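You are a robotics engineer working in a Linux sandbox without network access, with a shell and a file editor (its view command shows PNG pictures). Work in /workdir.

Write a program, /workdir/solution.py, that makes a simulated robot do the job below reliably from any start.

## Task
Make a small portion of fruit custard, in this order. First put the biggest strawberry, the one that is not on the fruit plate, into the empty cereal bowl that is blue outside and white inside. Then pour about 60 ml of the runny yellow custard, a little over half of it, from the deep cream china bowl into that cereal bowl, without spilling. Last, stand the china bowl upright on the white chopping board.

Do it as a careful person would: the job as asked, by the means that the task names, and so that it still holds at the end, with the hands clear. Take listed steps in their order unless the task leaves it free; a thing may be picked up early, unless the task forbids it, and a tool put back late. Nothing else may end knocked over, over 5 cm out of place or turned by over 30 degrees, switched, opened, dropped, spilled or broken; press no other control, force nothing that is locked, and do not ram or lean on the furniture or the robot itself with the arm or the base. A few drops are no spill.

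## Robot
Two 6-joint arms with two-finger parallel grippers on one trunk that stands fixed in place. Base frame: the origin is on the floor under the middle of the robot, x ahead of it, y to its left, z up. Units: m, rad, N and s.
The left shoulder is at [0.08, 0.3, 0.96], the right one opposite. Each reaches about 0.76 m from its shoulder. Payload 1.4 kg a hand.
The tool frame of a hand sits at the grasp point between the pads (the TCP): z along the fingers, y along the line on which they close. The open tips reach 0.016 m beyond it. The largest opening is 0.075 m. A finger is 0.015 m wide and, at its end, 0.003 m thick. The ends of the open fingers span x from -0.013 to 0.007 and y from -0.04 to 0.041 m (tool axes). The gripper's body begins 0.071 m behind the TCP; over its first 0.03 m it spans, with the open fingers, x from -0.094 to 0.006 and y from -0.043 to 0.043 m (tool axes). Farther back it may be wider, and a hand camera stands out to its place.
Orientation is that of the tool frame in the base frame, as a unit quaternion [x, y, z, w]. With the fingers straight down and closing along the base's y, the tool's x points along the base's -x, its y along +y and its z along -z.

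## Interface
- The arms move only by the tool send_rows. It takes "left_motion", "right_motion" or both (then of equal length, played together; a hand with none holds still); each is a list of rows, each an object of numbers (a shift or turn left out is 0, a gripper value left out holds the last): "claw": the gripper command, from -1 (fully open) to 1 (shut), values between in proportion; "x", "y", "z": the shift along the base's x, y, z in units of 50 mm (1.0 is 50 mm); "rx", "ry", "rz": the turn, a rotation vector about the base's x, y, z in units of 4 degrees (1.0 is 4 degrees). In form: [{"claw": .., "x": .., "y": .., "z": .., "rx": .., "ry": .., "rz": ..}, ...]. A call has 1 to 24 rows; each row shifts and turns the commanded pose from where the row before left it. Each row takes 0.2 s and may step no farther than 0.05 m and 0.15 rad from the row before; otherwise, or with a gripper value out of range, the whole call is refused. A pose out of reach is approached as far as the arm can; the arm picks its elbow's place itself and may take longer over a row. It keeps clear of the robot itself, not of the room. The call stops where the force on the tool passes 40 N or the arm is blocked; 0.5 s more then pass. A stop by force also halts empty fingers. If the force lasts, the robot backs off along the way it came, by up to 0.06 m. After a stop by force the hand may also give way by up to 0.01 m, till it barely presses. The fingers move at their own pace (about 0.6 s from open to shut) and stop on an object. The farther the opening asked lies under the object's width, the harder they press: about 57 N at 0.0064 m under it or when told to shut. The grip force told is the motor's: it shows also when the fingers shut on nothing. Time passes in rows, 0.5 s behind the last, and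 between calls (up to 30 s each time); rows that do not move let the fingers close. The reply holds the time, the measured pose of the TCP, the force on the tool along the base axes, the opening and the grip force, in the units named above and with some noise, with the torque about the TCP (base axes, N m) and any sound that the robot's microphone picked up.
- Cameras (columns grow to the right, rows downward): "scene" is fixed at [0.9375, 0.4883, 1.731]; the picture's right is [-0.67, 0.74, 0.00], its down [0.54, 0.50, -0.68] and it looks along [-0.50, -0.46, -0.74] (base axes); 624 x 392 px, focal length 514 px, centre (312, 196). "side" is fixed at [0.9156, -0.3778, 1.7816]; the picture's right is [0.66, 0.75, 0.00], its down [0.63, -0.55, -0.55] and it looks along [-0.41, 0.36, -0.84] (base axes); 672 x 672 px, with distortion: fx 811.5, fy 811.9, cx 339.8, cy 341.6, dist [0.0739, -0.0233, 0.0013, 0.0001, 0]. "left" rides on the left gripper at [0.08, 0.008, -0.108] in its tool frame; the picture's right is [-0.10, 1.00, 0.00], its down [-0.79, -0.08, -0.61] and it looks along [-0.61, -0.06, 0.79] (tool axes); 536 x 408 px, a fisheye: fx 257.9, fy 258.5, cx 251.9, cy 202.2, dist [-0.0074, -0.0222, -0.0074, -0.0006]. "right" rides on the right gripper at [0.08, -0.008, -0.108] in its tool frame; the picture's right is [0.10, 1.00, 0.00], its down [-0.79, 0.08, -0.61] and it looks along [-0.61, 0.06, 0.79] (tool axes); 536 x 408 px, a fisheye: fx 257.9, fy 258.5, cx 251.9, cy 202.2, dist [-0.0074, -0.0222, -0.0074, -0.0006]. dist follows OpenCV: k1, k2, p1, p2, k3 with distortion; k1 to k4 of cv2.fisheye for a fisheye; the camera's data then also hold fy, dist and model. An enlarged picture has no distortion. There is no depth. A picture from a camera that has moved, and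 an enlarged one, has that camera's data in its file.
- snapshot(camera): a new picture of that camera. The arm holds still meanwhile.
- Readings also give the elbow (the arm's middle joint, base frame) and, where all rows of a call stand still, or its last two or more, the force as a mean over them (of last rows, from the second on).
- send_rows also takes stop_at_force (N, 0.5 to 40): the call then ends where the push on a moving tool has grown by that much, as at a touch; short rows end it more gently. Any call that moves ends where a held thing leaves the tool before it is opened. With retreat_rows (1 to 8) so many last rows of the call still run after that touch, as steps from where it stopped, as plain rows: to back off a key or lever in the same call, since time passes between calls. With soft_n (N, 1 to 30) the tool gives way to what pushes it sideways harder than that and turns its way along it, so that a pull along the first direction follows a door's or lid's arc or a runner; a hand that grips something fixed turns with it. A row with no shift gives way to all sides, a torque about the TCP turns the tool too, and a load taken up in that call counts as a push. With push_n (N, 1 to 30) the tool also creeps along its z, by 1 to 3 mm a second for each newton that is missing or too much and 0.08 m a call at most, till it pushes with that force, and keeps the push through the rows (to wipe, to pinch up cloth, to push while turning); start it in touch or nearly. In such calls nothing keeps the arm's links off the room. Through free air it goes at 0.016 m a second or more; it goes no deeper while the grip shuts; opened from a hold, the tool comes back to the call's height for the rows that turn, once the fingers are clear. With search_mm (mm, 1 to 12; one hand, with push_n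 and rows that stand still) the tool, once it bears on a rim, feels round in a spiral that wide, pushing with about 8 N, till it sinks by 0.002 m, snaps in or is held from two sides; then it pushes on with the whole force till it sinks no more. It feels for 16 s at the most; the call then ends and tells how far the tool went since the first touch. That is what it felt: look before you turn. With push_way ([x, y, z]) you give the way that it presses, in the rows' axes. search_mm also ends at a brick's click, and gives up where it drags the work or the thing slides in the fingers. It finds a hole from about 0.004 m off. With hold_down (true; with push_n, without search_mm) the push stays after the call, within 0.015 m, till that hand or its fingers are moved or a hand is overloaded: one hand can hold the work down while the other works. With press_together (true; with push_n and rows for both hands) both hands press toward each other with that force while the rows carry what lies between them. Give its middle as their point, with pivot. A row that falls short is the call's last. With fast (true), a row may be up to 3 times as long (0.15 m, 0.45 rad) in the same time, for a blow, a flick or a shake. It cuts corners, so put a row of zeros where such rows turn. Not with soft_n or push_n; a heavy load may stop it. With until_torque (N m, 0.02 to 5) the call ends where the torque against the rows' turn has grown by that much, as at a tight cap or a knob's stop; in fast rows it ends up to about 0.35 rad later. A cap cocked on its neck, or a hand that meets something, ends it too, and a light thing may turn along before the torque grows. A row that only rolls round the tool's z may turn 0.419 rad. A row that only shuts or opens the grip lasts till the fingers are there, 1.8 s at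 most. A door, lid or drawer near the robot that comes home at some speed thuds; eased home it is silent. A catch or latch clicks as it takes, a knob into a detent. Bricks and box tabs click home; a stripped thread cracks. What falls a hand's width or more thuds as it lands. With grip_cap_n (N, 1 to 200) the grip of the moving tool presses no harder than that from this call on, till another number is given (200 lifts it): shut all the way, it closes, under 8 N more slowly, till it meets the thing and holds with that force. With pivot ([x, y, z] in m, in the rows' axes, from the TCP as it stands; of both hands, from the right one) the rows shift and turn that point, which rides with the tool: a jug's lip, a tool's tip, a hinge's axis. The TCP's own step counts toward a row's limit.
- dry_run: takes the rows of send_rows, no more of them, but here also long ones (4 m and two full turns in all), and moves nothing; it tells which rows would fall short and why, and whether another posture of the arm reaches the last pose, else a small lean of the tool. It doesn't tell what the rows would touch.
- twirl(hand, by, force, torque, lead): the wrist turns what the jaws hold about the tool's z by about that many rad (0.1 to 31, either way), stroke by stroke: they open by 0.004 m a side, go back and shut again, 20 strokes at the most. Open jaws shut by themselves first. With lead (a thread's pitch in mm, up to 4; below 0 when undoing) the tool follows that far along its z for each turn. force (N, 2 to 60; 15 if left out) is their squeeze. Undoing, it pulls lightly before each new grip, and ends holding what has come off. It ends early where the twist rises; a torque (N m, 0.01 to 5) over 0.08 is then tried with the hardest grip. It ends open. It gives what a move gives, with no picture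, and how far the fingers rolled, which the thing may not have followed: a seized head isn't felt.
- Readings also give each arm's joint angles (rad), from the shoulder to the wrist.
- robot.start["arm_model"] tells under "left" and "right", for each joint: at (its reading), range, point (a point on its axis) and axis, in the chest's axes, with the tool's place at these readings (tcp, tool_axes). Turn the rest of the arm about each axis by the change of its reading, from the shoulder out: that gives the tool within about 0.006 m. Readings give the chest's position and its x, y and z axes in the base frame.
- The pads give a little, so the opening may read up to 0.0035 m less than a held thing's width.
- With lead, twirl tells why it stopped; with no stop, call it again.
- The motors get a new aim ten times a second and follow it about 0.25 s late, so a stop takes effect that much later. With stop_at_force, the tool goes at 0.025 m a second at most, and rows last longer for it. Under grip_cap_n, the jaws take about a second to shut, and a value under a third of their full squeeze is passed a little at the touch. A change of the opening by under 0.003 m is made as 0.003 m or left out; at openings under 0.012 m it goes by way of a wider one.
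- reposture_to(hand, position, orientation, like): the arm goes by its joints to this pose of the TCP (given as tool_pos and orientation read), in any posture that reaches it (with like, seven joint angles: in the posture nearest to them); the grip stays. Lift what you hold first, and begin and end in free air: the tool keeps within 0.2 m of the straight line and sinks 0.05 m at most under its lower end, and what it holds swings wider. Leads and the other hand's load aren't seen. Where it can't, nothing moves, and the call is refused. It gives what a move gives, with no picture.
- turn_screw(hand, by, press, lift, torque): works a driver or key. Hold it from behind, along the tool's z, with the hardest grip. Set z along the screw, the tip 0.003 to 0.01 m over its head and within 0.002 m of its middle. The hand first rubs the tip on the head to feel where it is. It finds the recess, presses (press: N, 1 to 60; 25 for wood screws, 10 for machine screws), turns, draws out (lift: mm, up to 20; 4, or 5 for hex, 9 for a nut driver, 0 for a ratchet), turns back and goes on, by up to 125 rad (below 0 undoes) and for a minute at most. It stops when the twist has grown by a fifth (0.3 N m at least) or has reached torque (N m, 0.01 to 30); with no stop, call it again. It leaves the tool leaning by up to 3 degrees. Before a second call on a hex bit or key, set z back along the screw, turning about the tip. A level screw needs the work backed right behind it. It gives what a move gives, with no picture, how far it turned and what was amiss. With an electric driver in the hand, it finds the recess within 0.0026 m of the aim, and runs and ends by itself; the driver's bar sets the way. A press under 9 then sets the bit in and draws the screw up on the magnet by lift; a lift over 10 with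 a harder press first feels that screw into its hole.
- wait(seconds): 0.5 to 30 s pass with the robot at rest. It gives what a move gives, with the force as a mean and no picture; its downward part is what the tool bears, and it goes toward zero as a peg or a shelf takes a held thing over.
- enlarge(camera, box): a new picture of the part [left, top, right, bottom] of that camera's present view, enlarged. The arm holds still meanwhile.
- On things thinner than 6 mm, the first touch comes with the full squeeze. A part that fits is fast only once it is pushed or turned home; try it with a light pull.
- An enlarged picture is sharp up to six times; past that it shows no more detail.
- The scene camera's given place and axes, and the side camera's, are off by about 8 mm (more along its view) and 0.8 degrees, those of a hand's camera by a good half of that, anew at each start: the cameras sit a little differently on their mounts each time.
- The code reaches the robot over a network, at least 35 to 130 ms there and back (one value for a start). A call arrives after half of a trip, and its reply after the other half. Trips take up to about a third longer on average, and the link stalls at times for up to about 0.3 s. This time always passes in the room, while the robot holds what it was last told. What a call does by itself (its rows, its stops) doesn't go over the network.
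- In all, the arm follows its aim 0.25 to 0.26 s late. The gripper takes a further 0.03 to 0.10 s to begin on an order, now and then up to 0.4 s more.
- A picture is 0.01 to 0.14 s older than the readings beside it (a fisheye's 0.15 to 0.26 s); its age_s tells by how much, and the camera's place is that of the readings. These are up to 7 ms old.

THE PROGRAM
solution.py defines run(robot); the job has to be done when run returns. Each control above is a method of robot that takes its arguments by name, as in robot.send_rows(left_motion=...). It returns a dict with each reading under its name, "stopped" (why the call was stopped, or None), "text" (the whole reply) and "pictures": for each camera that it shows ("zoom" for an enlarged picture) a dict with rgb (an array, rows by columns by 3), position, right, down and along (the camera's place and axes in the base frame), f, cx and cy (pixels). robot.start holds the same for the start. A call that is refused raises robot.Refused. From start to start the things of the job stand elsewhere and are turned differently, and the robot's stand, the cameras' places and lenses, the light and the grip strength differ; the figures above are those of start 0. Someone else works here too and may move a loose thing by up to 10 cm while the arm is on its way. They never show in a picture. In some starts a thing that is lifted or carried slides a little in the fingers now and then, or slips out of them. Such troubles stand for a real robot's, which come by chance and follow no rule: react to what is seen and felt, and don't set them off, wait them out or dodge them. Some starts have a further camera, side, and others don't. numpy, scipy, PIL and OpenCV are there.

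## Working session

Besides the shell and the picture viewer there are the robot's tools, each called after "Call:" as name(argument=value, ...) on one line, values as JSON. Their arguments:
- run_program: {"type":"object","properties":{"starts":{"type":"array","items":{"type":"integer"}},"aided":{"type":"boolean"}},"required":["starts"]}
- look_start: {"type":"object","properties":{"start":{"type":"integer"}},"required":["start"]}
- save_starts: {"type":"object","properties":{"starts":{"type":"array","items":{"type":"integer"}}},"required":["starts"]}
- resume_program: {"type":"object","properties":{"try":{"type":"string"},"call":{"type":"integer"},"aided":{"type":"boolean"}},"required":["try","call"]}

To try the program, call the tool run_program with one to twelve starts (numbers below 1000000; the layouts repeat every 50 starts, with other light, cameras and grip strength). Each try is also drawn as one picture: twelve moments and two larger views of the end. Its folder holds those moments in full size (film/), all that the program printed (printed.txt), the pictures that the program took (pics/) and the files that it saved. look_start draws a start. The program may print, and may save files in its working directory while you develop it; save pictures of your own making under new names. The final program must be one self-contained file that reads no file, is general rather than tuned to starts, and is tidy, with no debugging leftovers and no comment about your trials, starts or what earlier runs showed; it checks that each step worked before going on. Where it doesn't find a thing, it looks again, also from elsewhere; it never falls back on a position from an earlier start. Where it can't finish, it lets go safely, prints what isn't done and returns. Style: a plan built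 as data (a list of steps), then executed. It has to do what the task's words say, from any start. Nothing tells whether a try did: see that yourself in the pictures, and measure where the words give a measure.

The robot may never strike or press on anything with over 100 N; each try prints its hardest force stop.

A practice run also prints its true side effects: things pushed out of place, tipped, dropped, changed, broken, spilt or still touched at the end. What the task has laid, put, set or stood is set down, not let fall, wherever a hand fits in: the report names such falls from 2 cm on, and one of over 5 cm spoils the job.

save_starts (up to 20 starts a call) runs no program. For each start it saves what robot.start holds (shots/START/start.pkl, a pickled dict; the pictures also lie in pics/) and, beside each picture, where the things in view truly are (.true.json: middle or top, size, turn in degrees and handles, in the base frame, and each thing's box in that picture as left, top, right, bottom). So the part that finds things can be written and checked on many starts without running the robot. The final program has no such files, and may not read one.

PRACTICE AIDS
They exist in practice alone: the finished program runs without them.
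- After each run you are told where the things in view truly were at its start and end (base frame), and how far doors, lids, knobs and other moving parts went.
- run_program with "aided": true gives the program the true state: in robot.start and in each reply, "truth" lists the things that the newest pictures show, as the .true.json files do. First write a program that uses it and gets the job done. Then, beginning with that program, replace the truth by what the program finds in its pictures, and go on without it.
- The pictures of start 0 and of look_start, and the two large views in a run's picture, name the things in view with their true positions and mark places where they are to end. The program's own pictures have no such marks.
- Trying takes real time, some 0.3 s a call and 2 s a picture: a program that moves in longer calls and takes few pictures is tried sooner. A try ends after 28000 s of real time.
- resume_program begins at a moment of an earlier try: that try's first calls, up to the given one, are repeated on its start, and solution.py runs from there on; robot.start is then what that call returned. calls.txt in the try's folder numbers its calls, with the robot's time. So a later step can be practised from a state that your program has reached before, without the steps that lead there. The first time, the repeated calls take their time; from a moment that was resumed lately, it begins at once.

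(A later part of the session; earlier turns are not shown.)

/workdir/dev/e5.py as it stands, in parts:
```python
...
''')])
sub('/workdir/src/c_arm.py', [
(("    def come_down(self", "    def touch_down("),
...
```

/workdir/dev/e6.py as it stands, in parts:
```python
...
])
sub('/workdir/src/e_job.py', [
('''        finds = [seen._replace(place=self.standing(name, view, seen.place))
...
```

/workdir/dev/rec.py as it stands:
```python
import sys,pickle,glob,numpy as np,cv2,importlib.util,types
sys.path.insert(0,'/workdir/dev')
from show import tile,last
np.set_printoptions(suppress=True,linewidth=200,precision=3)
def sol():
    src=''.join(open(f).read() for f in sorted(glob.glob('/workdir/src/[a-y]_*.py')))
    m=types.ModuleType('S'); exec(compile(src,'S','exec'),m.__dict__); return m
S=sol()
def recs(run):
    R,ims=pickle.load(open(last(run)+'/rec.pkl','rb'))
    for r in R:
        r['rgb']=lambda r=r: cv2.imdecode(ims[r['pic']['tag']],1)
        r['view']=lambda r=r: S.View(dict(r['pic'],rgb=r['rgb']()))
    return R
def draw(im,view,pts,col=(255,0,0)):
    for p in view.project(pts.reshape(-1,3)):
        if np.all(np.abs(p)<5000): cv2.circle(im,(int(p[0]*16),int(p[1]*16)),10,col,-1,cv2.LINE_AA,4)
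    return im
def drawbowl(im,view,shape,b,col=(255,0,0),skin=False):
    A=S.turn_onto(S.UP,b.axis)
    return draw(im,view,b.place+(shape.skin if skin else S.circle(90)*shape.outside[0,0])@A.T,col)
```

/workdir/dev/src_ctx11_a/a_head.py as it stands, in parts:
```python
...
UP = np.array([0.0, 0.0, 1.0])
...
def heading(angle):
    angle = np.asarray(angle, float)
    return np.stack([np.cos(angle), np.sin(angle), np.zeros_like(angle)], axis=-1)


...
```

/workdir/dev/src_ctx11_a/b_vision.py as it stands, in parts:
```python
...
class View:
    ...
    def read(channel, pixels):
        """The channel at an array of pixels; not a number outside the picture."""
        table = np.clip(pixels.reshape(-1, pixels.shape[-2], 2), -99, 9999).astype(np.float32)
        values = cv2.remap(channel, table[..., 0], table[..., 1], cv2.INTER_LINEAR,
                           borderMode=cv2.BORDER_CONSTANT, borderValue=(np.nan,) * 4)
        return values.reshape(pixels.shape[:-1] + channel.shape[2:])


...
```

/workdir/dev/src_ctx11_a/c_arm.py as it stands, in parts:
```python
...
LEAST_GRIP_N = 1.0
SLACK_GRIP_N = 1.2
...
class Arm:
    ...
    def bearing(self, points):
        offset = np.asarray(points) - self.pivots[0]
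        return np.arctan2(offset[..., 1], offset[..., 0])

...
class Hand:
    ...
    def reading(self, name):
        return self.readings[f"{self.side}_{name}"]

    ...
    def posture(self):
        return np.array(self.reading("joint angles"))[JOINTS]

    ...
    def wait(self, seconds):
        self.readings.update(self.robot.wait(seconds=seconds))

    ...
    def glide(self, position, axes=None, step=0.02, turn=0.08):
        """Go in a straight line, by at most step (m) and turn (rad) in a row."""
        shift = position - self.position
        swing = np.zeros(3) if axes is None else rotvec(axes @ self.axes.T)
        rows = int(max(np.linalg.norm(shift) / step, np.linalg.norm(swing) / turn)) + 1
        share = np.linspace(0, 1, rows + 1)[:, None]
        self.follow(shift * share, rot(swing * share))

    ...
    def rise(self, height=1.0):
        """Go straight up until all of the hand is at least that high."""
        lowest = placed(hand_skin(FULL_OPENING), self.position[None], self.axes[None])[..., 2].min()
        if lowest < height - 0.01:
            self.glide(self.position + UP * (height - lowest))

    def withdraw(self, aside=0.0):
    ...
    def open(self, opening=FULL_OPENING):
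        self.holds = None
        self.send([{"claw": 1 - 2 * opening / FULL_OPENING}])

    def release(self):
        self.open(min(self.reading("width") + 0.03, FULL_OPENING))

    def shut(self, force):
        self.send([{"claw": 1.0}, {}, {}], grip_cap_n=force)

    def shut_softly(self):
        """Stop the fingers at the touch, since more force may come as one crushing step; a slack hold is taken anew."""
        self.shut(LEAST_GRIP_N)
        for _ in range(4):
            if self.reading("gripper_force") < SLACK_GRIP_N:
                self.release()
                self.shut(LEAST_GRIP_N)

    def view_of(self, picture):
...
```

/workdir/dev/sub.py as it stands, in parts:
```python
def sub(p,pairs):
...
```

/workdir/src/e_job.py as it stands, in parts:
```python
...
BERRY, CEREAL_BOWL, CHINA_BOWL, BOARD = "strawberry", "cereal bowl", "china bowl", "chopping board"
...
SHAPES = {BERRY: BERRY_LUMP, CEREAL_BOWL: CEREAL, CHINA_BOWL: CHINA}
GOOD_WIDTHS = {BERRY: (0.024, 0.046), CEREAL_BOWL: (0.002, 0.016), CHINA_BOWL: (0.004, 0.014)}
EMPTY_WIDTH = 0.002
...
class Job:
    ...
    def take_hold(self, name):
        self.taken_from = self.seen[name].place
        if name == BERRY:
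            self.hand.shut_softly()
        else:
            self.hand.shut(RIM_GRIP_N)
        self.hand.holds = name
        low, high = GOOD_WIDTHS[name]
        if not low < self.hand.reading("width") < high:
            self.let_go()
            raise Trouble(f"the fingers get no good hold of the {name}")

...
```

```bash
cd /workdir && cat > dev/t89.py <<'E'
import glob,re,collections
n=0; bad=[]
for f in sorted(glob.glob('runs/0[5-9]*/log.txt')):
    if int(f[5:8])<56: continue
    L=open(f).read().split('\n')
    if not any('STEP find' in l for l in L): continue
    S=[];sh=None
    for l in L:
        m=re.search(r'level_by.*right lean (\[.*?\]) shift \[\S+ \S+ (\S+)\]',l)
        if m: sh=(m[1],m[2])
        m=re.search(r'shut .* right at \[(\S+) (\S+) (9[0-2]\d\.\d)\] width (0\.0[2-7]\d+) force (\S+)',l)
        if m: S.append('%s w%.1f f%s'%(m[3],1000*float(m[4]),m[5])); s0=sh
    later=[re.search(r'shift \[\S+ \S+ (\S+)\]',l)[1] for l in L if re.search('level_by.*right',l)]
    n+=1
    print(f[5:-8], s0, later[-1], S)
print(n)
E
python3 dev/t89.py | cut -c1-220
```

```text
056_start14377 ('[0. 0. 0.]', '2.1') -0.3 ['920.7 w36.3 f1.2', '921.1 w35.9 f2.9']
056_start17454 ('[0. 0. 0.]', '-4.6') -13.6 ['920.5 w36.5 f2.0']
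056_start21101 ('[0. 0. 0.]', '-1.7') -10.3 ['922.6 w39.0 f0.9', '922.5 w39.3 f0.7', '922.5 w36.0 f18.1']
056_start26569 ('[0. 0. 0.]', '2.6') -0.9 ['922.6 w36.3 f1.0', '922.5 w35.5 f1.8', '922.4 w35.1 f3.0']
056_start29165 ('[-0.4  3.6  2.5]', '-13.1') -14.4 ['922.1 w35.5 f4.0']
056_start33707 ('[0. 0. 0.]', '1.7') 22.1 ['921.2 w36.3 f2.3']
056_start38888 ('[0. 0. 0.]', '-12.6') -26.5 ['924.2 w36.5 f2.3']
056_start48213 ('[0. 0. 0.]', '8.2') 16.0 ['916.5 w36.5 f2.1']
056_start52730 ('[0. 0. 0.]', '-0.2') -2.0 ['919.0 w36.0 f1.4', '919.4 w35.3 f2.5']
056_start61122 ('[0. 0. 0.]', '-2.7') 2.4 ['924.3 w38.1 f0.7', '924.2 w37.8 f2.3']
056_start643685 ('[0. 0. 0.]', '1.1') 3.9 ['921.3 w36.2 f1.7', '921.3 w35.7 f2.5']
056_start95086 ('[0. 0. 0.]', '-0.3') 2.1 ['925.0 w36.3 f1.6', '925.3 w35.9 f2.9']
057_start160420 ('[0. 0. 0.]', '-11.9') -24.4 ['922.8 w36.1 f1.7', '923.4 w36.3 f0.7', '923.6 w36.6 f0.5', '923.8 w35.9 f1.9', '923.0 w35.4 f3.4']
057_start178429 ('[0. 0. 0.]', '0.5') 13.8 ['918.9 w37.1 f4.7']
057_start219362 ('[0. 0. 0.]', '-1.8') -6.3 ['922.9 w36.6 f2.3']
057_start302966 ('[0. 0. 0.]', '-0.7') 3.7 ['920.2 w39.2 f0.9', '920.3 w38.5 f1.9', '920.2 w38.9 f1.8', '920.2 w38.2 f3.4']
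057_start398281 ('[0. 0. 0.]', '-2.4') 3.4 ['923.2 w36.5 f2.6']
057_start495673 ('[0. 0. 0.]', '4.6') 3.7 ['920.2 w35.8 f4.4']
057_start554721 ('[0. 0. 0.]', '2.2') 10.9 ['919.7 w35.6 f3.6']
057_start71204 ('[0. 0. 0.]', '-4.2') -13.4 ['923.7 w36.2 f1.9', '923.1 w35.8 f3.0']
057_start893903 ('[0. 0. 0.]', '-5.5') -6.3 ['925.3 w36.7 f3.8']
057_start961064 ('[0. 0. 0.]', '-1.1') -3.8 ['920.5 w36.3 f2.2']
057_start973033 ('[0. 0. 0.]', '3.3') 3.0 ['922.4 w36.4 f1.6', '922.5 w36.5 f1.4', '922.1 w36.5 f2.0']
057_start976967 ('[0. 0. 0.]', '-4.6') -15.5 ['921.9 w36.5 f2.9']
058_start19028 ('[0. 0. 0.]', '-2.0') 9.0 ['921.9 w37.0 f4.8']
058_start19935 ('[0. 0. 0.]', '1.2') 5.7 ['918.8 w36.4 f1.6', '918.6 w36.7 f1.6', '918.5 w36.7 f1.1', '918.5 w36.7 f1.0', '918.3 w36.7 f1.3']
058_start21768 ('[0. 0. 0.]', '-0.7') 7.3 ['912.2 w36.9 f4.6']
058_start23902 ('[ 2.5  4.6 -1.7]', '-14.1') -19.3 ['922.8 w35.6 f4.4']
058_start36756 ('[0. 0. 0.]', '0.9') 12.4 ['918.3 w37.0 f4.6']
058_start40613 ('[0. 0. 0.]', '8.1') 16.0 ['916.7 w36.4 f1.8', '916.7 w36.7 f1.5', '916.9 w36.9 f1.4', '916.5 w36.4 f2.4']
058_start62207 ('[0. 0. 0.]', '-0.6') 22.2 ['920.3 w36.3 f2.6']
058_start62460 ('[0. 0. 0.]', '5.1') 21.0 ['921.1 w35.5 f3.4']
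058_start65924 ('[0. 0. 0.]', '-4.6') -13.5 ['923.3 w39.2 f0.5', '923.3 w38.6 f1.0', '923.2 w38.1 f2.6']
058_start67634 ('[0. 0. 0.]', '-3.5') -11.0 ['920.6 w36.3 f1.1', '920.5 w31.0 f17.4']
058_start68888 ('[0. 0. 0.]', '-3.5') -24.0 []
058_start6955 ('[0. 0. 0.]', '-2.5') -15.5 ['921.8 w36.4 f2.1']
063_start23902 ('[ 2.7  4.4 -2.1]', '-16.4') -18.9 ['923.4 w36.6 f4.2']
063_start671326 ('[-1.1 -0.4  1.5]', '-0.7') 3.5 ['917.3 w39.2 f1.2']
071_start121486 ('[-1.1 -0.4  1.5]', '-0.7') 2.0 []
071_start300676 ('[-0.3 -0.8 -0. ]', '3.7') 5.4 ['918.1 w37.0 f4.3']
071_start465350 ('[0. 0. 0.]', '0.1') 2.2 ['924.6 w36.3 f1.6']
071_start571275 ('[ 1.3  0.6 -1.9]', '-10.1') -8.3 ['923.4 w35.4 f4.2']
071_start587227 ('[0. 0. 0.]', '-1.1') -1.1 ['919.1 w36.4 f1.8']
071_start670306 ('[0. 0. 0.]', '-0.2') 12.6 ['921.2 w36.7 f3.5']
071_start671326 ('[-1.3 -0.6  1.6]', '5.2') 2.0 ['918.5 w39.0 f1.0', '918.2 w39.2 f0.7', '918.4 w39.2 f0.3', '918.4 w39.2 f0.6', '918.4 w39.2 f0.5']
071_start70000 ('[0. 0. 0.]', '0.1') 2.2 ['922.2 w36.3 f0.6', '922.1 w36.3 f0.8', '921.9 w35.7 f2.3']
071_start834072 ('[0. 0. 0.]', '-3.6') 1.1 ['923.5 w37.0 f4.3']
071_start94251 ('[0. 0. 0.]', '-4.0') -10.9 ['922.9 w39.2 f1.1', '922.9 w38.6 f1.4']
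071_start970459 ('[0. 0. 0.]', '6.0') 6.3 ['922.5 w36.3 f2.4']
071_start980180 ('[0. 0. 0.]', '1.3') -3.2 ['923.3 w36.2 f1.1', '923.5 w35.5 f1.6']
072_start23902 ('[ 2.6  4.5 -1.9]', '-17.0') -24.8 ['921.7 w38.2 f1.5']
072_start300676 ('[-0.1 -0.8 -0.2]', '0.4') 5.4 ['919.7 w38.4 f2.4']
072_start348475 ('[ 1.4  1.  -2. ]', '-8.5') -9.1 ['924.7 w36.3 f1.2']
072_start534358 ('[0. 0. 0.]', '-0.9') -4.4 ['923.7 w36.5 f2.0']
072_start571275 ('[ 1.5  0.9 -2.1]', '-9.7') -9.6 ['923.4 w35.4 f3.1']
072_start64931 ('[0. 0. 0.]', '1.7') 3.4 ['921.2 w36.4 f1.4']
072_start671326 ('[-1.2 -0.3  1.7]', '1.7') 5.0 ['918.6 w39.2 f1.0', '918.1 w36.4 f20.3']
072_start70000 ('[0. 0. 0.]', '-0.2') 2.4 ['923.9 w36.3 f1.6']
072_start747537 ('[0. 0. 0.]', '-4.3') -13.0 ['921.5 w36.3 f1.8']
072_start79819 ('[0. 0. 0.]', '3.0') -1.6 ['922.2 w35.4 f2.3']
072_start97115 ('[0. 0. 0.]', '-13.6') -13.9 ['921.6 w36.4 f2.1']
072_start981961 ('[0. 0. 0.]', '6.0') 4.2 ['917.6 w57.3 f1.1', '917.7 w54.3 f1.4', '919.9 w39.6 f0.1', '919.0 w50.8 f0.8', '919.3 w44.4 f0.3', '918.7 w56.6 f1.3', '920.0 w36.1 f2.8']
62
```

```bash
cd /workdir && cp -r src dev/src_ctx12_a && cat > solution.py <<'E'
import numpy as np
np.set_printoptions(suppress=True, precision=3, linewidth=200)
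def show(tag, r):
    print(tag, np.array(r['right_tool_pos']), 'F', np.array(r['right_wrist_force']), 'q', np.array(r['right_joint angles']), (r.get('stopped') or '')[:30])
def run(robot):
    show('start', robot.start)
    r = robot.wait(seconds=1.0); show('wait', r)
    b = np.array([0.957, 0.289, 0])
    for i in range(6):
        s = (np.array([0, 0, 1.0]) - 0.55 * b) * 0.015 / 0.05
        r = robot.send_rows(right_motion=[dict(x=s[0], y=s[1], z=s[2])]); show('up', r)
E
```

```text
(no output)
```

Call:
resume_program(try="072_start23902", call=88)

```text
start 23902: the program ran to its end; ended at 111 s after 7 calls; force stops 1, the hardest at 40 N; side effects: none; picture: runs/073_start23902/film.png
truly, at the start (base frame, m): big strawberry middle [0.556, -0.012, 0.918], turned 117.0 degrees; cereal bowl middle [0.707, -0.028, 0.934], turned -98.0 degrees; deep china bowl middle [0.557, -0.237, 0.926], turned -50.0 degrees; chopping board top [0.615, 0.234, 0.912], turned -81.0 degrees; chopping board middle [0.615, 0.234, 0.906], turned -81.0 degrees; top counter drawer middle [0.732, -0.25, 0.771], slid to 0.0 (shut 0.0, open 0.475); spoon middle [0.782, -0.315, 0.909], turned 85.0 degrees; baking cupboard door middle [0.534, 0.363, 0.506], turned to 0.0 degrees (shut 0.0, open 108.0); second counter drawer middle [0.732, -0.25, 0.629], slid to 0.0 (shut 0.0, open 0.475)
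truly, at the end (base frame, m): big strawberry middle [0.56, -0.015, 0.918], turned 122.0 degrees; cereal bowl middle [0.753, -0.038, 0.934], turned -92.0 degrees; deep china bowl middle [0.557, -0.237, 0.926], turned -50.0 degrees; chopping board top [0.615, 0.234, 0.912], turned -81.0 degrees; glass sugar bowl middle [0.87, -0.188, 0.926], turned -90.0 degrees; spoon middle [0.782, -0.315, 0.909], turned 85.0 degrees; saffron box lid middle [0.947, -0.149, 0.93], turned -92.0 degrees; smoked glass bowl middle [0.939, -0.058, 0.926], turned -90.0 degrees; fluted glass bowl middle [0.909, -0.293, 0.928], turned -90.0 degrees; chopping board middle [0.615, 0.234, 0.906], turned -81.0 degrees; grape middle [0.985, -0.134, 0.933], turned -90.0 degrees; top counter drawer middle [0.732, -0.25, 0.771], slid to 0.0 (shut 0.0, open 0.475); apple middle [0.98, -0.202, 0.944], turned -90.0 degrees; grape middle [1.009, -0.152, 0.958], turned -90.0 degrees; grape middle [1.012, -0.174, 0.953], turned -90.0 degrees; grape middle [1.027, -0.143, 0.941], turned -90.0 degrees
truly, parts that move: top counter drawer slides from 0 (shut) to 475 (open) mm: 0 at the start, 0 to 0 on the way, 0 at the end; baking cupboard door turns from 0 (shut) to 108 (open) degrees: 0 at the start, 0 to 0 on the way, 0 at the end; second counter drawer slides from 0 (shut) to 475 (open) mm: 0 at the start, 0 to 0 on the way, 0 at the end
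start [ 0.752 -0.097  0.96 ] F [ 5.8  1.5 -1.4] q [0.339 1.211 0.    0.459 0.304 1.927 0.511] stopped in row 2 (right hand):
wait [ 0.753 -0.096  0.967] F [11.1  4.6  1.2] q [0.339 1.211 0.    0.442 0.307 1.927 0.511] 
up [ 0.742 -0.101  0.972] F [13.7  4.8  1.5] q [0.337 1.133 0.    0.543 0.321 1.927 0.511] 
up [ 0.736 -0.101  0.998] F [13.7  5.3  2.6] q [0.34  1.066 0.    0.588 0.321 1.929 0.511] 
up [ 0.727 -0.104  1.009] F [14.5  5.   0.9] q [0.34  1.007 0.    0.651 0.326 1.927 0.511] 
up [ 0.721 -0.105  1.025] F [15.8  5.8  3.2] q [0.342 0.962 0.    0.679 0.337 1.929 0.513] 
up [ 0.715 -0.108  1.038] F [ 0.6 -0.1 -1.6] q [0.34  0.927 0.    0.691 0.36  1.927 0.511] 
up [ 0.705 -0.111  1.057] F [14.1  4.3  2.8] q [0.34  0.869 0.    0.723 0.382 1.927 0.511]
```

```bash
cd /workdir && cat > dev/t90.py <<'E'
import glob,re
rows=[]
for f in sorted(glob.glob('runs/0[2-9]*/log.txt')):
    L=open(f).read().split('\n')
    for i,l in enumerate(L):
        m=re.search(r'settle .* (left|right) to (\[.*?\]) miss (\[.*?\]).* elbow (\S+)',l)
        if m and float(m[4])<0.62: rows.append((float(m[4]),f[5:-8],m[1],m[2],m[3]))
for r in sorted(rows)[:40]: print(r)
print(len(rows))
import subprocess
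print(subprocess.run("grep -l 'passed its limit' runs/0[2-9]*/log.txt",shell=True,capture_output=True,text=True).stdout)
print(subprocess.run("grep -c 'arm is stretched' runs/0[2-9]*/log.txt | grep -v ':0'",shell=True,capture_output=True,text=True).stdout)
E
python3 dev/t90.py; cat dev/t87.py
```

```text
(0.37, '027_start2311', 'right', '[707.2 -53.1 958.0]', '[0.3 0.8 1.7]')
(0.41, '071_start70000', 'right', '[615.4 -181.5 1006.1]', '[2.7 0.1 2.3]')
(0.46, '034_start180561', 'right', '[661.8 -131.3 1029.3]', '[0.9 -0.0 -1.3]')
(0.46, '071_start970459', 'right', '[562.3 132.1 974.3]', '[2.3 2.6 5.7]')
(0.47, '071_start70000', 'right', '[658.2 -170.3 1005.8]', '[1.3 0.8 -1.1]')
(0.48, '072_start571275', 'right', '[434.3 232.7 972.5]', '[1.3 3.4 -1.3]')
(0.49, '057_start495673', 'right', '[520.8 171.1 970.0]', '[-0.3 1.9 -0.8]')
(0.49, '071_start70000', 'right', '[615.6 -181.3 1006.1]', '[1.6 1.1 1.5]')
(0.5, '071_start671326', 'right', '[569.1 115.7 973.4]', '[0.3 0.6 -2.4]')
(0.51, '027_start2825', 'right', '[450.6 237.4 972.1]', '[0.5 2.5 -0.9]')
(0.51, '029_start5518', 'right', '[530.7 155.3 970.9]', '[-0.4 1.6 -3.0]')
(0.51, '072_start348475', 'right', '[461.0 252.6 972.5]', '[-1.2 0.0 2.5]')
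(0.52, '033_start871428', 'right', '[486.4 174.2 974.9]', '[-0.2 1.7 -0.4]')
(0.53, '021_start20', 'right', '[563.6 129.5 977.7]', '[1.1 2.6 -0.4]')
(0.53, '022_start123', 'right', '[522.7 168.1 973.6]', '[0.5 0.1 1.6]')
(0.53, '027_start2226', 'right', '[675.7 -0.3 941.9]', '[0.1 -0.2 0.5]')
(0.53, '072_start747537', 'right', '[488.0 215.7 972.3]', '[0.1 1.9 -0.8]')
(0.54, '034_start180561', 'right', '[660.4 -130.1 1026.9]', '[0.7 0.4 -0.7]')
(0.54, '042_start15275', 'right', '[463.4 250.9 973.5]', '[0.1 1.7 0.2]')
(0.55, '021_start18', 'right', '[506.6 135.4 973.5]', '[1.3 1.9 -1.4]')
(0.55, '033_start681837', 'right', '[498.7 210.4 970.5]', '[-0.2 -0.6 -1.5]')
(0.55, '041_start40776', 'right', '[650.2 -130.6 1027.8]', '[0.6 0.3 2.4]')
(0.55, '042_start24302', 'right', '[592.9 107.1 974.0]', '[0.9 2.3 -0.5]')
(0.55, '042_start27965', 'right', '[553.2 154.8 971.6]', '[-0.1 1.1 2.4]')
(0.55, '042_start28156', 'right', '[669.1 -152.0 1029.9]', '[0.4 0.2 7.3]')
(0.55, '058_start40613', 'right', '[569.7 109.7 975.1]', '[0.8 1.3 0.5]')
(0.56, '041_start40763', 'right', '[561.0 96.8 976.7]', '[-0.7 0.6 -2.3]')
(0.56, '041_start40776', 'right', '[640.1 -137.0 1028.9]', '[0.8 0.3 1.7]')
(0.56, '056_start38888', 'right', '[525.5 193.5 968.4]', '[0.1 1.0 -3.3]')
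(0.56, '063_start671326', 'right', '[636.2 -140.0 1032.2]', '[0.3 -0.1 -1.4]')
(0.56, '071_start70000', 'right', '[628.9 -183.6 1005.8]', '[1.2 0.6 -1.0]')
(0.56, '072_start300676', 'right', '[569.7 127.8 972.1]', '[-0.4 -0.6 -8.1]')
(0.58, '028_start3009', 'right', '[670.4 -190.5 1029.9]', '[0.6 0.8 0.9]')
(0.58, '030_start6715', 'right', '[648.4 -84.9 1031.3]', '[-0.3 0.6 1.6]')
(0.58, '041_start40763', 'right', '[668.4 -202.6 1039.3]', '[2.0 0.2 -1.9]')
(0.59, '041_start40763', 'right', '[655.8 -205.9 1034.3]', '[0.2 0.5 -0.1]')
(0.59, '042_start28156', 'right', '[668.8 -153.9 1031.6]', '[-0.9 -0.9 -1.7]')
(0.59, '071_start571275', 'right', '[662.6 -99.0 1028.9]', '[0.5 0.1 1.1]')
(0.59, '071_start671326', 'right', '[616.8 -109.0 1033.0]', '[0.4 0.4 -2.2]')
(0.59, '071_start970459', 'right', '[673.6 -184.8 1030.7]', '[0.4 0.1 0.8]')
59
runs/042_start558811/log.txt
runs/072_start23902/log.txt

runs/022_start325/log.txt:1
runs/027_start2409/log.txt:1
runs/034_start671326/log.txt:1
runs/042_start558811/log.txt:3
runs/072_start23902/log.txt:13

from rec import *
from kin import load
from multiprocessing import Pool
class R:
    def __init__(s,d): s.start=d
d,T=load(26); h=S.Hand(R(d),'right',dict(d)); l=S.Hand(R(d),'left',dict(d)); B=S.bowl_obstacle
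def ok(f):
    try: f(); return True
    except S.Trouble: return False
def pinch(y):
    o='y %.2f '%y
    for x in np.arange(0.66,0.83,0.01):
        c=np.array([x,y,S.CEREAL_Z]); dl,dr=S.flat_distance(S.SHOULDERS,c); sh=-np.clip(.038,dr-.68,max(dr-.635,0))*S.heading(h.arm.bearing(c))
        o+=' %.0f:%s%s'%(dr*1000,'R' if ok(lambda:S.rim_grip_pose(h,c,S.cereal_pinches(h),[],sh)) else '-','L' if ok(lambda:S.rim_grip_pose(l,c,S.cereal_pinches(l),[],sh)) else '-')
    return o
def berry(a):
    o='dir %4d '%a
    for cer in (np.array([.6,-.09,S.CEREAL_Z]),np.array([.65,-.05,S.CEREAL_Z])):
        for r in (0.07,0.08,0.09,0.10,0.11,0.12,0.14):
            b=S.at_height(cer+r*S.heading(h.arm.bearing(cer)+a*S.DEG),S.BERRY_Z)
            o+=' %s'%('+' if ok(lambda:S.berry_grip_pose(h,b,[B(S.CEREAL,cer)])) else '-')
        o+=' |'
    return o
if __name__=='__main__':
    p=Pool(2)
    for o in p.map(pinch,[-0.15,-0.05,0.0,0.05,0.1]): print(o)
    for o in p.map(berry,range(-180,180,30)): print(o)
```

```bash
cd /workdir && cat > solution.py <<'E'
import numpy as np
np.set_printoptions(suppress=True, precision=3, linewidth=200)
def show(tag, r):
    print(tag, np.array(r['right_tool_pos']), 'F', np.array(r['right_wrist_force']), 'q', np.array(r['right_joint angles']), (r.get('stopped') or '')[:30])
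def run(robot):
    r = robot.start; show('start', r)
    goal = np.array([0.7493, -0.098, 0.958 + 0.0248])
    for i in range(4):
        d = goal - r['right_tool_pos']
        print('miss', -d * 1000)
        s = d / 0.05
        r = robot.send_rows(right_motion=[dict(x=s[0], y=s[1], z=s[2])]); show('go', r)
        r = robot.wait(seconds=1.0); show('wait', r)
E
```

```text
(no output)
```

Call:
resume_program(try="072_start23902", call=87)

```text
start 23902: the program ran to its end; ended at 113 s after 8 calls; force stops 0; side effects: cereal bowl was pushed out of place; cereal bowl is still touched; picture: runs/074_start23902/film.png
truly, at the start (base frame, m): big strawberry middle [0.556, -0.012, 0.918], turned 117.0 degrees; cereal bowl middle [0.707, -0.028, 0.934], turned -98.0 degrees; deep china bowl middle [0.557, -0.237, 0.926], turned -50.0 degrees; chopping board top [0.615, 0.234, 0.912], turned -81.0 degrees; chopping board middle [0.615, 0.234, 0.906], turned -81.0 degrees; top counter drawer middle [0.732, -0.25, 0.771], slid to 0.0 (shut 0.0, open 0.475); spoon middle [0.782, -0.315, 0.909], turned 85.0 degrees; baking cupboard door middle [0.534, 0.363, 0.506], turned to 0.0 degrees (shut 0.0, open 108.0); second counter drawer middle [0.732, -0.25, 0.629], slid to 0.0 (shut 0.0, open 0.475)
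truly, at the end (base frame, m): big strawberry middle [0.56, -0.015, 0.918], turned 122.0 degrees; cereal bowl middle [0.759, -0.038, 0.934], turned -101.0 degrees; deep china bowl middle [0.557, -0.237, 0.926], turned -50.0 degrees; chopping board top [0.615, 0.234, 0.912], turned -81.0 degrees; glass sugar bowl middle [0.87, -0.188, 0.926], turned -90.0 degrees; spoon middle [0.782, -0.315, 0.909], turned 85.0 degrees; smoked glass bowl middle [0.939, -0.058, 0.926], turned -90.0 degrees; saffron box middle [0.946, -0.148, 0.925], turned -92.0 degrees; saffron box lid middle [0.947, -0.149, 0.93], turned -92.0 degrees; top counter drawer middle [0.732, -0.25, 0.771], slid to 0.0 (shut 0.0, open 0.475); grape middle [0.979, -0.112, 0.927], turned -90.0 degrees; grape middle [0.985, -0.134, 0.933], turned -90.0 degrees; fluted glass bowl middle [0.909, -0.293, 0.928], turned -90.0 degrees; apple middle [0.98, -0.202, 0.944], turned -90.0 degrees; grape middle [1.009, -0.152, 0.958], turned -90.0 degrees; chopping board middle [0.615, 0.234, 0.906], turned -81.0 degrees
truly, parts that move: top counter drawer slides from 0 (shut) to 475 (open) mm: 0 at the start, 0 to 0 on the way, 0 at the end; baking cupboard door turns from 0 (shut) to 108 (open) degrees: 0 at the start, 0 to 0 on the way, 0 at the end; second counter drawer slides from 0 (shut) to 475 (open) mm: 0 at the start, 0 to 0 on the way, 0 at the end
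start [ 0.756 -0.095  1.015] F [-11.2  -4.2   2.3] q [0.339 1.18  0.    0.386 0.304 1.93  0.504] 
miss [ 6.4  2.6 32. ]
go [ 0.75  -0.098  0.985] F [11.2  4.8  7.9] q [0.337 1.068 0.    0.714 0.101 1.925 0.506] 
wait [ 0.749 -0.098  0.969] F [12.5  4.4  6.1] q [0.337 1.082 0.    0.735 0.086 1.923 0.506] 
miss [ -0.    0.1 -13.6]
go [ 0.745 -0.1    0.97 ] F [-11.6  -4.4  -1.2] q [0.337 1.07  0.    0.726 0.14  1.923 0.503] 
wait [ 0.745 -0.1    0.97 ] F [-11.   -3.6  -2. ] q [0.337 1.072 0.    0.724 0.138 1.923 0.503] 
miss [ -4.6  -2.4 -13.1]
go [ 0.751 -0.097  0.99 ] F [-13.8  -4.   -1.2] q [0.337 1.136 0.    0.532 0.25  1.923 0.503] 
wait [ 0.75  -0.098  0.983] F [-9.4 -3.5 -0.4] q [0.337 1.148 0.    0.518 0.271 1.923 0.503] 
miss [ 0.8  0.4 -0.2]
go [ 0.749 -0.098  0.972] F [13.5  4.7  1.5] q [0.337 1.161 0.    0.524 0.276 1.923 0.503] 
wait [ 0.75  -0.098  0.971] F [7.3 2.2 2.4] q [0.339 1.161 0.    0.527 0.271 1.923 0.503]
```

```bash
cd /workdir && python3 - <<'E'
import sys; sys.path.insert(0,'dev')
from sub import sub
sub('src/c_arm.py',[
('''        """Go straight up until all of the hand is at least that high."""
''','''        """Go up until all of the hand is at least that high; an arm that is stretched out also draws back."""
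'''),
('''            self.glide(self.position + UP * (height - lowest))
''','''            back = np.interp(self.posture[2], [0.7, 1.0], [0.55, 0]) * heading(self.arm.bearing(self.position))
            self.glide(self.position + (UP - back) * (height - lowest))
'''),
('''    def shut_softly(self):
        """Stop the fingers at the touch, since more force may come as one crushing step; a slack hold is taken anew."""
        self.shut(LEAST_GRIP_N)
        for _ in range(4):
            if self.reading("gripper_force") < SLACK_GRIP_N:
                self.release()
                self.shut(LEAST_GRIP_N)
''','''    def shut_softly(self, widest):
        """Stop the fingers at the touch, since more force may come as one crushing step.

        A slack hold is taken anew. Fingers that stop farther apart than widest may be dragging, and try higher up.
        """
        self.shut(LEAST_GRIP_N)
        for _ in range(4):
            dragging = self.reading("width") > widest
            if dragging or self.reading("gripper_force") < SLACK_GRIP_N:
                self.release()
                if dragging:
                    self.glide(self.position + UP * 0.004)
                self.shut(LEAST_GRIP_N)
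''')])
sub('src/e_job.py',[
('''        self.taken_from = self.seen[name].place
        if name == BERRY:
            self.hand.shut_softly()
''','''        self.taken_from = self.seen[name].place
        low, high = GOOD_WIDTHS[name]
        if name == BERRY:
            self.hand.shut_softly(widest=high)
'''),
('''        self.hand.holds = name
        low, high = GOOD_WIDTHS[name]
''','''        self.hand.holds = name
'''),
('BERRY: (0.024, 0.046)','BERRY: (0.024, 0.044)')])
E
sh dev/build.sh dev
```

```text
1714 solution.py
```

Call:
run_program(starts=[23902,981961,11802,35152,47226,88276,52331,612302])

```text
start 23902: the program ran to its end; ended at 270 s after 225 calls; force stops 0; side effects: none; picture: runs/075_start23902/film.png
truly, at the start (base frame, m): big strawberry middle [0.556, -0.012, 0.918], turned 117.0 degrees; cereal bowl middle [0.707, -0.028, 0.934], turned -98.0 degrees; deep china bowl middle [0.557, -0.237, 0.926], turned -50.0 degrees; chopping board top [0.615, 0.234, 0.912], turned -81.0 degrees; chopping board middle [0.615, 0.234, 0.906], turned -81.0 degrees; top counter drawer middle [0.732, -0.25, 0.771], slid to 0.0 (shut 0.0, open 0.475); spoon middle [0.782, -0.315, 0.909], turned 85.0 degrees; baking cupboard door middle [0.534, 0.363, 0.506], turned to 0.0 degrees (shut 0.0, open 108.0); second counter drawer middle [0.732, -0.25, 0.629], slid to 0.0 (shut 0.0, open 0.475)
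truly, at the end (base frame, m): big strawberry middle [0.72, -0.067, 0.926], turned 115.0 degrees; cereal bowl middle [0.704, -0.057, 0.934], turned -106.0 degrees; deep china bowl middle [0.604, 0.134, 0.938], turned -18.0 degrees; chopping board top [0.615, 0.234, 0.912], turned -81.0 degrees; chopping board middle [0.615, 0.234, 0.906], turned -81.0 degrees; spoon middle [0.782, -0.315, 0.909], turned 85.0 degrees
truly, parts that move: top counter drawer slides from 0 (shut) to 475 (open) mm: 0 at the start, 0 to 0 on the way, 0 at the end; baking cupboard door turns from 0 (shut) to 108 (open) degrees: 0 at the start, 0 to 0 on the way, 0 at the end; second counter drawer slides from 0 (shut) to 475 (open) mm: 0 at the start, 0 to 0 on the way, 0 at the end; kitchen scale tare button slides from 0 (shut) to 2 (open) mm: -0 at the start, -0 to -0 on the way, -0 at the end
Done, with about 61 ml of custard poured.

start 981961: the program ran to its end; ended at 232 s after 199 calls; force stops 0; side effects: none; picture: runs/075_start981961/film.png
truly, at the start (base frame, m): big strawberry middle [0.463, 0.007, 0.918], turned -122.0 degrees; cereal bowl middle [0.724, 0.017, 0.934], turned 79.0 degrees; deep china bowl middle [0.613, -0.214, 0.926], turned -54.0 degrees; chopping board top [0.583, 0.285, 0.912], turned 99.0 degrees; chopping board middle [0.583, 0.285, 0.906], turned 99.0 degrees; top counter drawer middle [0.682, -0.2, 0.771], slid to 0.0 (shut 0.0, open 0.475); spoon middle [0.732, -0.265, 0.909], turned 85.0 degrees; kitchen scale tare button middle [0.758, 0.339, 0.919], slid to -0.0 (shut 0.0, open 0.002); second counter drawer middle [0.682, -0.2, 0.629], slid to 0.0 (shut 0.0, open 0.475); baking cupboard door middle [0.484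, 0.413, 0.506], turned to 0.0 degrees (shut 0.0, open 108.0)
truly, at the end (base frame, m): big strawberry middle [0.717, -0.001, 0.927], turned -155.0 degrees; cereal bowl middle [0.695, 0.003, 0.934], turned 82.0 degrees; deep china bowl middle [0.558, 0.184, 0.938], turned -32.0 degrees; chopping board top [0.583, 0.285, 0.912], turned 99.0 degrees; chopping board middle [0.583, 0.285, 0.906], turned 99.0 degrees; spoon middle [0.732, -0.265, 0.909], turned 85.0 degrees; kitchen scale tare button middle [0.758, 0.339, 0.919], slid to -0.0 (shut 0.0, open 0.002); top counter drawer middle [0.682, -0.2, 0.771], slid to 0.0 (shut 0.0, open 0.475)
truly, parts that move: top counter drawer slides from 0 (shut) to 475 (open) mm: 0 at the start, 0 to 0 on the way, 0 at the end; kitchen scale tare button slides from 0 (shut) to 2 (open) mm: -0 at the start, -0 to -0 on the way, -0 at the end; second counter drawer slides from 0 (shut) to 475 (open) mm: 0 at the start, 0 to 0 on the way, 0 at the end; baking cupboard door turns from 0 (shut) to 108 (open) degrees: 0 at the start, 0 to 0 on the way, 0 at the end
Done, with about 61 ml of custard poured.

start 11802: the program ran to its end; ended at 1943 s after 1581 calls; force stops 0; side effects: spilled 64 ml or g; something was spilt; picture: runs/075_start11802/film.png
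truly, at the start (base frame, m): big strawberry middle [0.556, -0.012, 0.918], turned 117.0 degrees; cereal bowl middle [0.707, -0.028, 0.934], turned -98.0 degrees; deep china bowl middle [0.557, -0.237, 0.926], turned -50.0 degrees; chopping board top [0.615, 0.234, 0.912], turned -81.0 degrees; chopping board middle [0.615, 0.234, 0.906], turned -81.0 degrees; top counter drawer middle [0.732, -0.25, 0.771], slid to 0.0 (shut 0.0, open 0.475); spoon middle [0.782, -0.315, 0.909], turned 85.0 degrees; baking cupboard door middle [0.534, 0.363, 0.506], turned to 0.0 degrees (shut 0.0, open 108.0); kitchen scale tare button middle [0.808, 0.289, 0.919], slid to -0.0 (shut 0.0, open 0.002); second counter drawer middle [0.732, -0.25, 0.629], slid to 0.0 (shut 0.0, open 0.475)
truly, at the end (base frame, m): big strawberry middle [0.683, -0.094, 0.928], turned 99.0 degrees; cereal bowl middle [0.679, -0.119, 0.934], turned -100.0 degrees; deep china bowl middle [0.68, -0.143, 0.962], turned -74.0 degrees; chopping board top [0.615, 0.234, 0.912], turned -81.0 degrees; chopping board middle [0.615, 0.234, 0.906], turned -81.0 degrees; spoon middle [0.782, -0.315, 0.909], turned 85.0 degrees; top counter drawer middle [0.732, -0.25, 0.771], slid to 0.0 (shut 0.0, open 0.475)
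truly, parts that move: top counter drawer slides from 0 (shut) to 475 (open) mm: 0 at the start, 0 to 0 on the way, 0 at the end; baking cupboard door turns from 0 (shut) to 108 (open) degrees: 0 at the start, 0 to 0 on the way, 0 at the end; kitchen scale tare button slides from 0 (shut) to 2 (open) mm: -0 at the start, -0 to -0 on the way, -0 at the end; second counter drawer slides from 0 (shut) to 475 (open) mm: 0 at the start, 0 to 0 on the way, 0 at the end
Trouble while trying to pour 60 ml of custard into the cereal bowl: the china bowl has slid too far in the fingers.
Trouble while trying to pour 60 ml of custard into the cereal bowl: the custard does not run out.
Trouble while trying to pour 60 ml of custard into the cereal bowl: the china bowl has slid too far in the fingers.
Trouble while trying to pour 60 ml of custard into the cereal bowl: the custard does not run out.
Trouble while trying to pour 60 ml of custard into the cereal bowl: the china bowl has slid too far in the fingers.
Trouble while trying to pour 60 ml of custard into the cereal bowl: the custard does not run out.
Trouble while trying to pour 60 ml of custard into the cereal bowl: the custard does not run out.
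Trouble while trying to pour 60 ml of custard into the cereal bowl: the right arm was stopped: stopped in row 5 (right hand): the held thing left the tool; the commanded pose is now the measured one.
Trouble while trying to pour 60 ml of custard into the cereal bowl: the china bowl is nowhere to be seen.
Trouble while trying to pour 60 ml of custard into the cereal bowl: the china bowl is nowhere to be seen.
Not done: pour 60 ml of custard into the cereal bowl.
Not done: stand the china bowl on the chopping board.
Not done: leave the cereal bowl in its place.

start 35152: the program ran to its end; ended at 263 s after 208 calls; force stops 0; side effects: none; picture: runs/075_start35152/film.png
truly, at the start (base frame, m): big strawberry middle [0.556, -0.012, 0.918], turned 117.0 degrees; cereal bowl middle [0.707, -0.028, 0.934], turned -98.0 degrees; deep china bowl middle [0.557, -0.237, 0.926], turned -50.0 degrees; chopping board top [0.615, 0.234, 0.912], turned -81.0 degrees; chopping board middle [0.615, 0.234, 0.906], turned -81.0 degrees; top counter drawer middle [0.732, -0.25, 0.771], slid to 0.0 (shut 0.0, open 0.475); spoon middle [0.782, -0.315, 0.909], turned 85.0 degrees; baking cupboard door middle [0.534, 0.363, 0.506], turned to 0.0 degrees (shut 0.0, open 108.0); kitchen scale tare button middle [0.808, 0.289, 0.919], slid to -0.0 (shut 0.0, open 0.002); second counter drawer middle [0.732, -0.25, 0.629], slid to 0.0 (shut 0.0, open 0.475)
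truly, at the end (base frame, m): big strawberry middle [0.693, -0.032, 0.926], turned 136.0 degrees; cereal bowl middle [0.672, -0.037, 0.934], turned -96.0 degrees; deep china bowl middle [0.595, 0.144, 0.938], turned -18.0 degrees; chopping board top [0.615, 0.234, 0.912], turned -81.0 degrees; chopping board middle [0.615, 0.234, 0.906], turned -81.0 degrees; spoon middle [0.782, -0.315, 0.909], turned 85.0 degrees
truly, parts that move: top counter drawer slides from 0 (shut) to 475 (open) mm: 0 at the start, 0 to 0 on the way, 0 at the end; baking cupboard door turns from 0 (shut) to 108 (open) degrees: 0 at the start, 0 to 0 on the way, 0 at the end; kitchen scale tare button slides from 0 (shut) to 2 (open) mm: -0 at the start, -0 to -0 on the way, -0 at the end; second counter drawer slides from 0 (shut) to 475 (open) mm: 0 at the start, 0 to 0 on the way, 0 at the end
Done, with about 56 ml of custard poured.

start 47226: the program ran to its end; ended at 574 s after 508 calls; force stops 0; side effects: none; picture: runs/075_start47226/film.png
truly, at the start (base frame, m): big strawberry middle [0.563, -0.026, 0.918], turned -87.0 degrees; cereal bowl middle [0.692, 0.005, 0.934], turned -90.0 degrees; deep china bowl middle [0.553, -0.18, 0.926], turned 116.0 degrees; chopping board top [0.619, 0.285, 0.912], turned -91.0 degrees; chopping board middle [0.619, 0.285, 0.906], turned -91.0 degrees; top counter drawer middle [0.732, -0.15, 0.771], slid to 0.0 (shut 0.0, open 0.475); spoon middle [0.782, -0.215, 0.909], turned 85.0 degrees; kitchen scale tare button middle [0.808, 0.389, 0.919], slid to -0.0 (shut 0.0, open 0.002); baking cupboard door middle [0.534, 0.463, 0.506], turned to 0.0 degrees (shut 0.0, open 108.0); second counter drawer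 middle [0.732, -0.15, 0.629], slid to 0.0 (shut 0.0, open 0.475)
truly, at the end (base frame, m): big strawberry middle [0.683, 0.0, 0.927], turned -79.0 degrees; cereal bowl middle [0.663, -0.009, 0.934], turned -89.0 degrees; deep china bowl middle [0.594, 0.219, 0.938], turned 143.0 degrees; chopping board top [0.619, 0.285, 0.912], turned -91.0 degrees; chopping board middle [0.619, 0.285, 0.906], turned -91.0 degrees
truly, parts that move: top counter drawer slides from 0 (shut) to 475 (open) mm: 0 at the start, 0 to 0 on the way, 0 at the end; kitchen scale tare button slides from 0 (shut) to 2 (open) mm: -0 at the start, -0 to -0 on the way, -0 at the end; baking cupboard door turns from 0 (shut) to 108 (open) degrees: 0 at the start, 0 to 0 on the way, 0 at the end; second counter drawer slides from 0 (shut) to 475 (open) mm: 0 at the start, 0 to 0 on the way, 0 at the end
Trouble while trying to pour 60 ml of custard into the cereal bowl: the china bowl has slid too far in the fingers.
Trouble while trying to pour 60 ml of custard into the cereal bowl: the right hand cannot reach over the cereal bowl.
Done, with about 56 ml of custard poured.

start 88276: the program ran to its end; ended at 298 s after 227 calls; force stops 0; side effects: none; picture: runs/075_start88276/film.png
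truly, at the start (base frame, m): big strawberry middle [0.563, -0.026, 0.918], turned -87.0 degrees; cereal bowl middle [0.692, 0.005, 0.934], turned -90.0 degrees; deep china bowl middle [0.553, -0.18, 0.926], turned 116.0 degrees; chopping board top [0.619, 0.285, 0.912], turned -91.0 degrees; chopping board middle [0.619, 0.285, 0.906], turned -91.0 degrees; top counter drawer middle [0.732, -0.15, 0.771], slid to 0.0 (shut 0.0, open 0.475); spoon middle [0.782, -0.215, 0.909], turned 85.0 degrees; kitchen scale tare button middle [0.808, 0.389, 0.919], slid to -0.0 (shut 0.0, open 0.002); baking cupboard door middle [0.534, 0.463, 0.506], turned to 0.0 degrees (shut 0.0, open 108.0); second counter drawer middle [0.732, -0.15, 0.629], slid to 0.0 (shut 0.0, open 0.475)
truly, at the end (base frame, m): big strawberry middle [0.682, -0.001, 0.926], turned -78.0 degrees; cereal bowl middle [0.663, -0.011, 0.934], turned -89.0 degrees; deep china bowl middle [0.609, 0.218, 0.938], turned 156.0 degrees; chopping board top [0.619, 0.285, 0.912], turned -91.0 degrees; chopping board middle [0.619, 0.285, 0.906], turned -91.0 degrees
truly, parts that move: top counter drawer slides from 0 (shut) to 475 (open) mm: 0 at the start, 0 to 0 on the way, 0 at the end; kitchen scale tare button slides from 0 (shut) to 2 (open) mm: -0 at the start, -0 to -0 on the way, -0 at the end; baking cupboard door turns from 0 (shut) to 108 (open) degrees: 0 at the start, 0 to 0 on the way, 0 at the end; second counter drawer slides from 0 (shut) to 475 (open) mm: 0 at the start, 0 to 0 on the way, 0 at the end
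Done, with about 64 ml of custard poured.

start 52331: the program ran to its end; ended at 198 s after 164 calls; force stops 0; side effects: none; picture: runs/075_start52331/film.png
truly, at the start (base frame, m): big strawberry middle [0.413, -0.089, 0.918], turned 123.0 degrees; cereal bowl middle [0.537, -0.063, 0.934], turned -85.0 degrees; deep china bowl middle [0.454, -0.324, 0.926], turned 24.0 degrees; chopping board top [0.438, 0.228, 0.912], turned -78.0 degrees; top counter drawer middle [0.582, -0.25, 0.771], slid to 0.0 (shut 0.0, open 0.475); chopping board middle [0.438, 0.228, 0.906], turned -78.0 degrees; spoon middle [0.632, -0.315, 0.909], turned 85.0 degrees; second counter drawer middle [0.582, -0.25, 0.629], slid to 0.0 (shut 0.0, open 0.475); glass sugar bowl middle [0.72, -0.188, 0.926], turned -90.0 degrees
truly, at the end (base frame, m): big strawberry middle [0.556, -0.056, 0.926], turned 142.0 degrees; cereal bowl middle [0.537, -0.063, 0.934], turned -85.0 degrees; deep china bowl middle [0.47, 0.181, 0.938], turned 77.0 degrees; chopping board top [0.438, 0.228, 0.912], turned -78.0 degrees; spoon middle [0.632, -0.315, 0.909], turned 85.0 degrees; top counter drawer middle [0.582, -0.25, 0.771], slid to 0.0 (shut 0.0, open 0.475)
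truly, parts that move: top counter drawer slides from 0 (shut) to 475 (open) mm: 0 at the start, 0 to 0 on the way, 0 at the end; second counter drawer slides from 0 (shut) to 475 (open) mm: 0 at the start, 0 to 0 on the way, 0 at the end
Done, with about 60 ml of custard poured.

start 612302: the program ran to its end; ended at 248 s after 195 calls; force stops 0; side effects: none; picture: runs/075_start612302/film.png
truly, at the start (base frame, m): big strawberry middle [0.556, -0.012, 0.918], turned 117.0 degrees; cereal bowl middle [0.707, -0.028, 0.934], turned -98.0 degrees; deep china bowl middle [0.557, -0.237, 0.926], turned -50.0 degrees; chopping board top [0.615, 0.234, 0.912], turned -81.0 degrees; chopping board middle [0.615, 0.234, 0.906], turned -81.0 degrees; top counter drawer middle [0.732, -0.25, 0.771], slid to 0.0 (shut 0.0, open 0.475); spoon middle [0.782, -0.315, 0.909], turned 85.0 degrees; baking cupboard door middle [0.534, 0.363, 0.506], turned to 0.0 degrees (shut 0.0, open 108.0); kitchen scale tare button middle [0.808, 0.289, 0.919], slid to -0.0 (shut 0.0, open 0.002); second counter drawer middle [0.732, -0.25, 0.629], slid to 0.0 (shut 0.0, open 0.475)
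truly, at the end (base frame, m): big strawberry middle [0.688, -0.033, 0.926], turned 131.0 degrees; cereal bowl middle [0.675, -0.037, 0.934], turned -101.0 degrees; deep china bowl middle [0.604, 0.145, 0.938], turned -14.0 degrees; chopping board top [0.615, 0.234, 0.912], turned -81.0 degrees; chopping board middle [0.615, 0.234, 0.906], turned -81.0 degrees; spoon middle [0.782, -0.315, 0.909], turned 85.0 degrees
truly, parts that move: top counter drawer slides from 0 (shut) to 475 (open) mm: 0 at the start, 0 to 0 on the way, 0 at the end; baking cupboard door turns from 0 (shut) to 108 (open) degrees: 0 at the start, 0 to 0 on the way, 0 at the end; kitchen scale tare button slides from 0 (shut) to 2 (open) mm: -0 at the start, -0 to -0 on the way, -0 at the end; second counter drawer slides from 0 (shut) to 475 (open) mm: 0 at the start, 0 to 0 on the way, 0 at the end
Done, with about 60 ml of custard poured.
```

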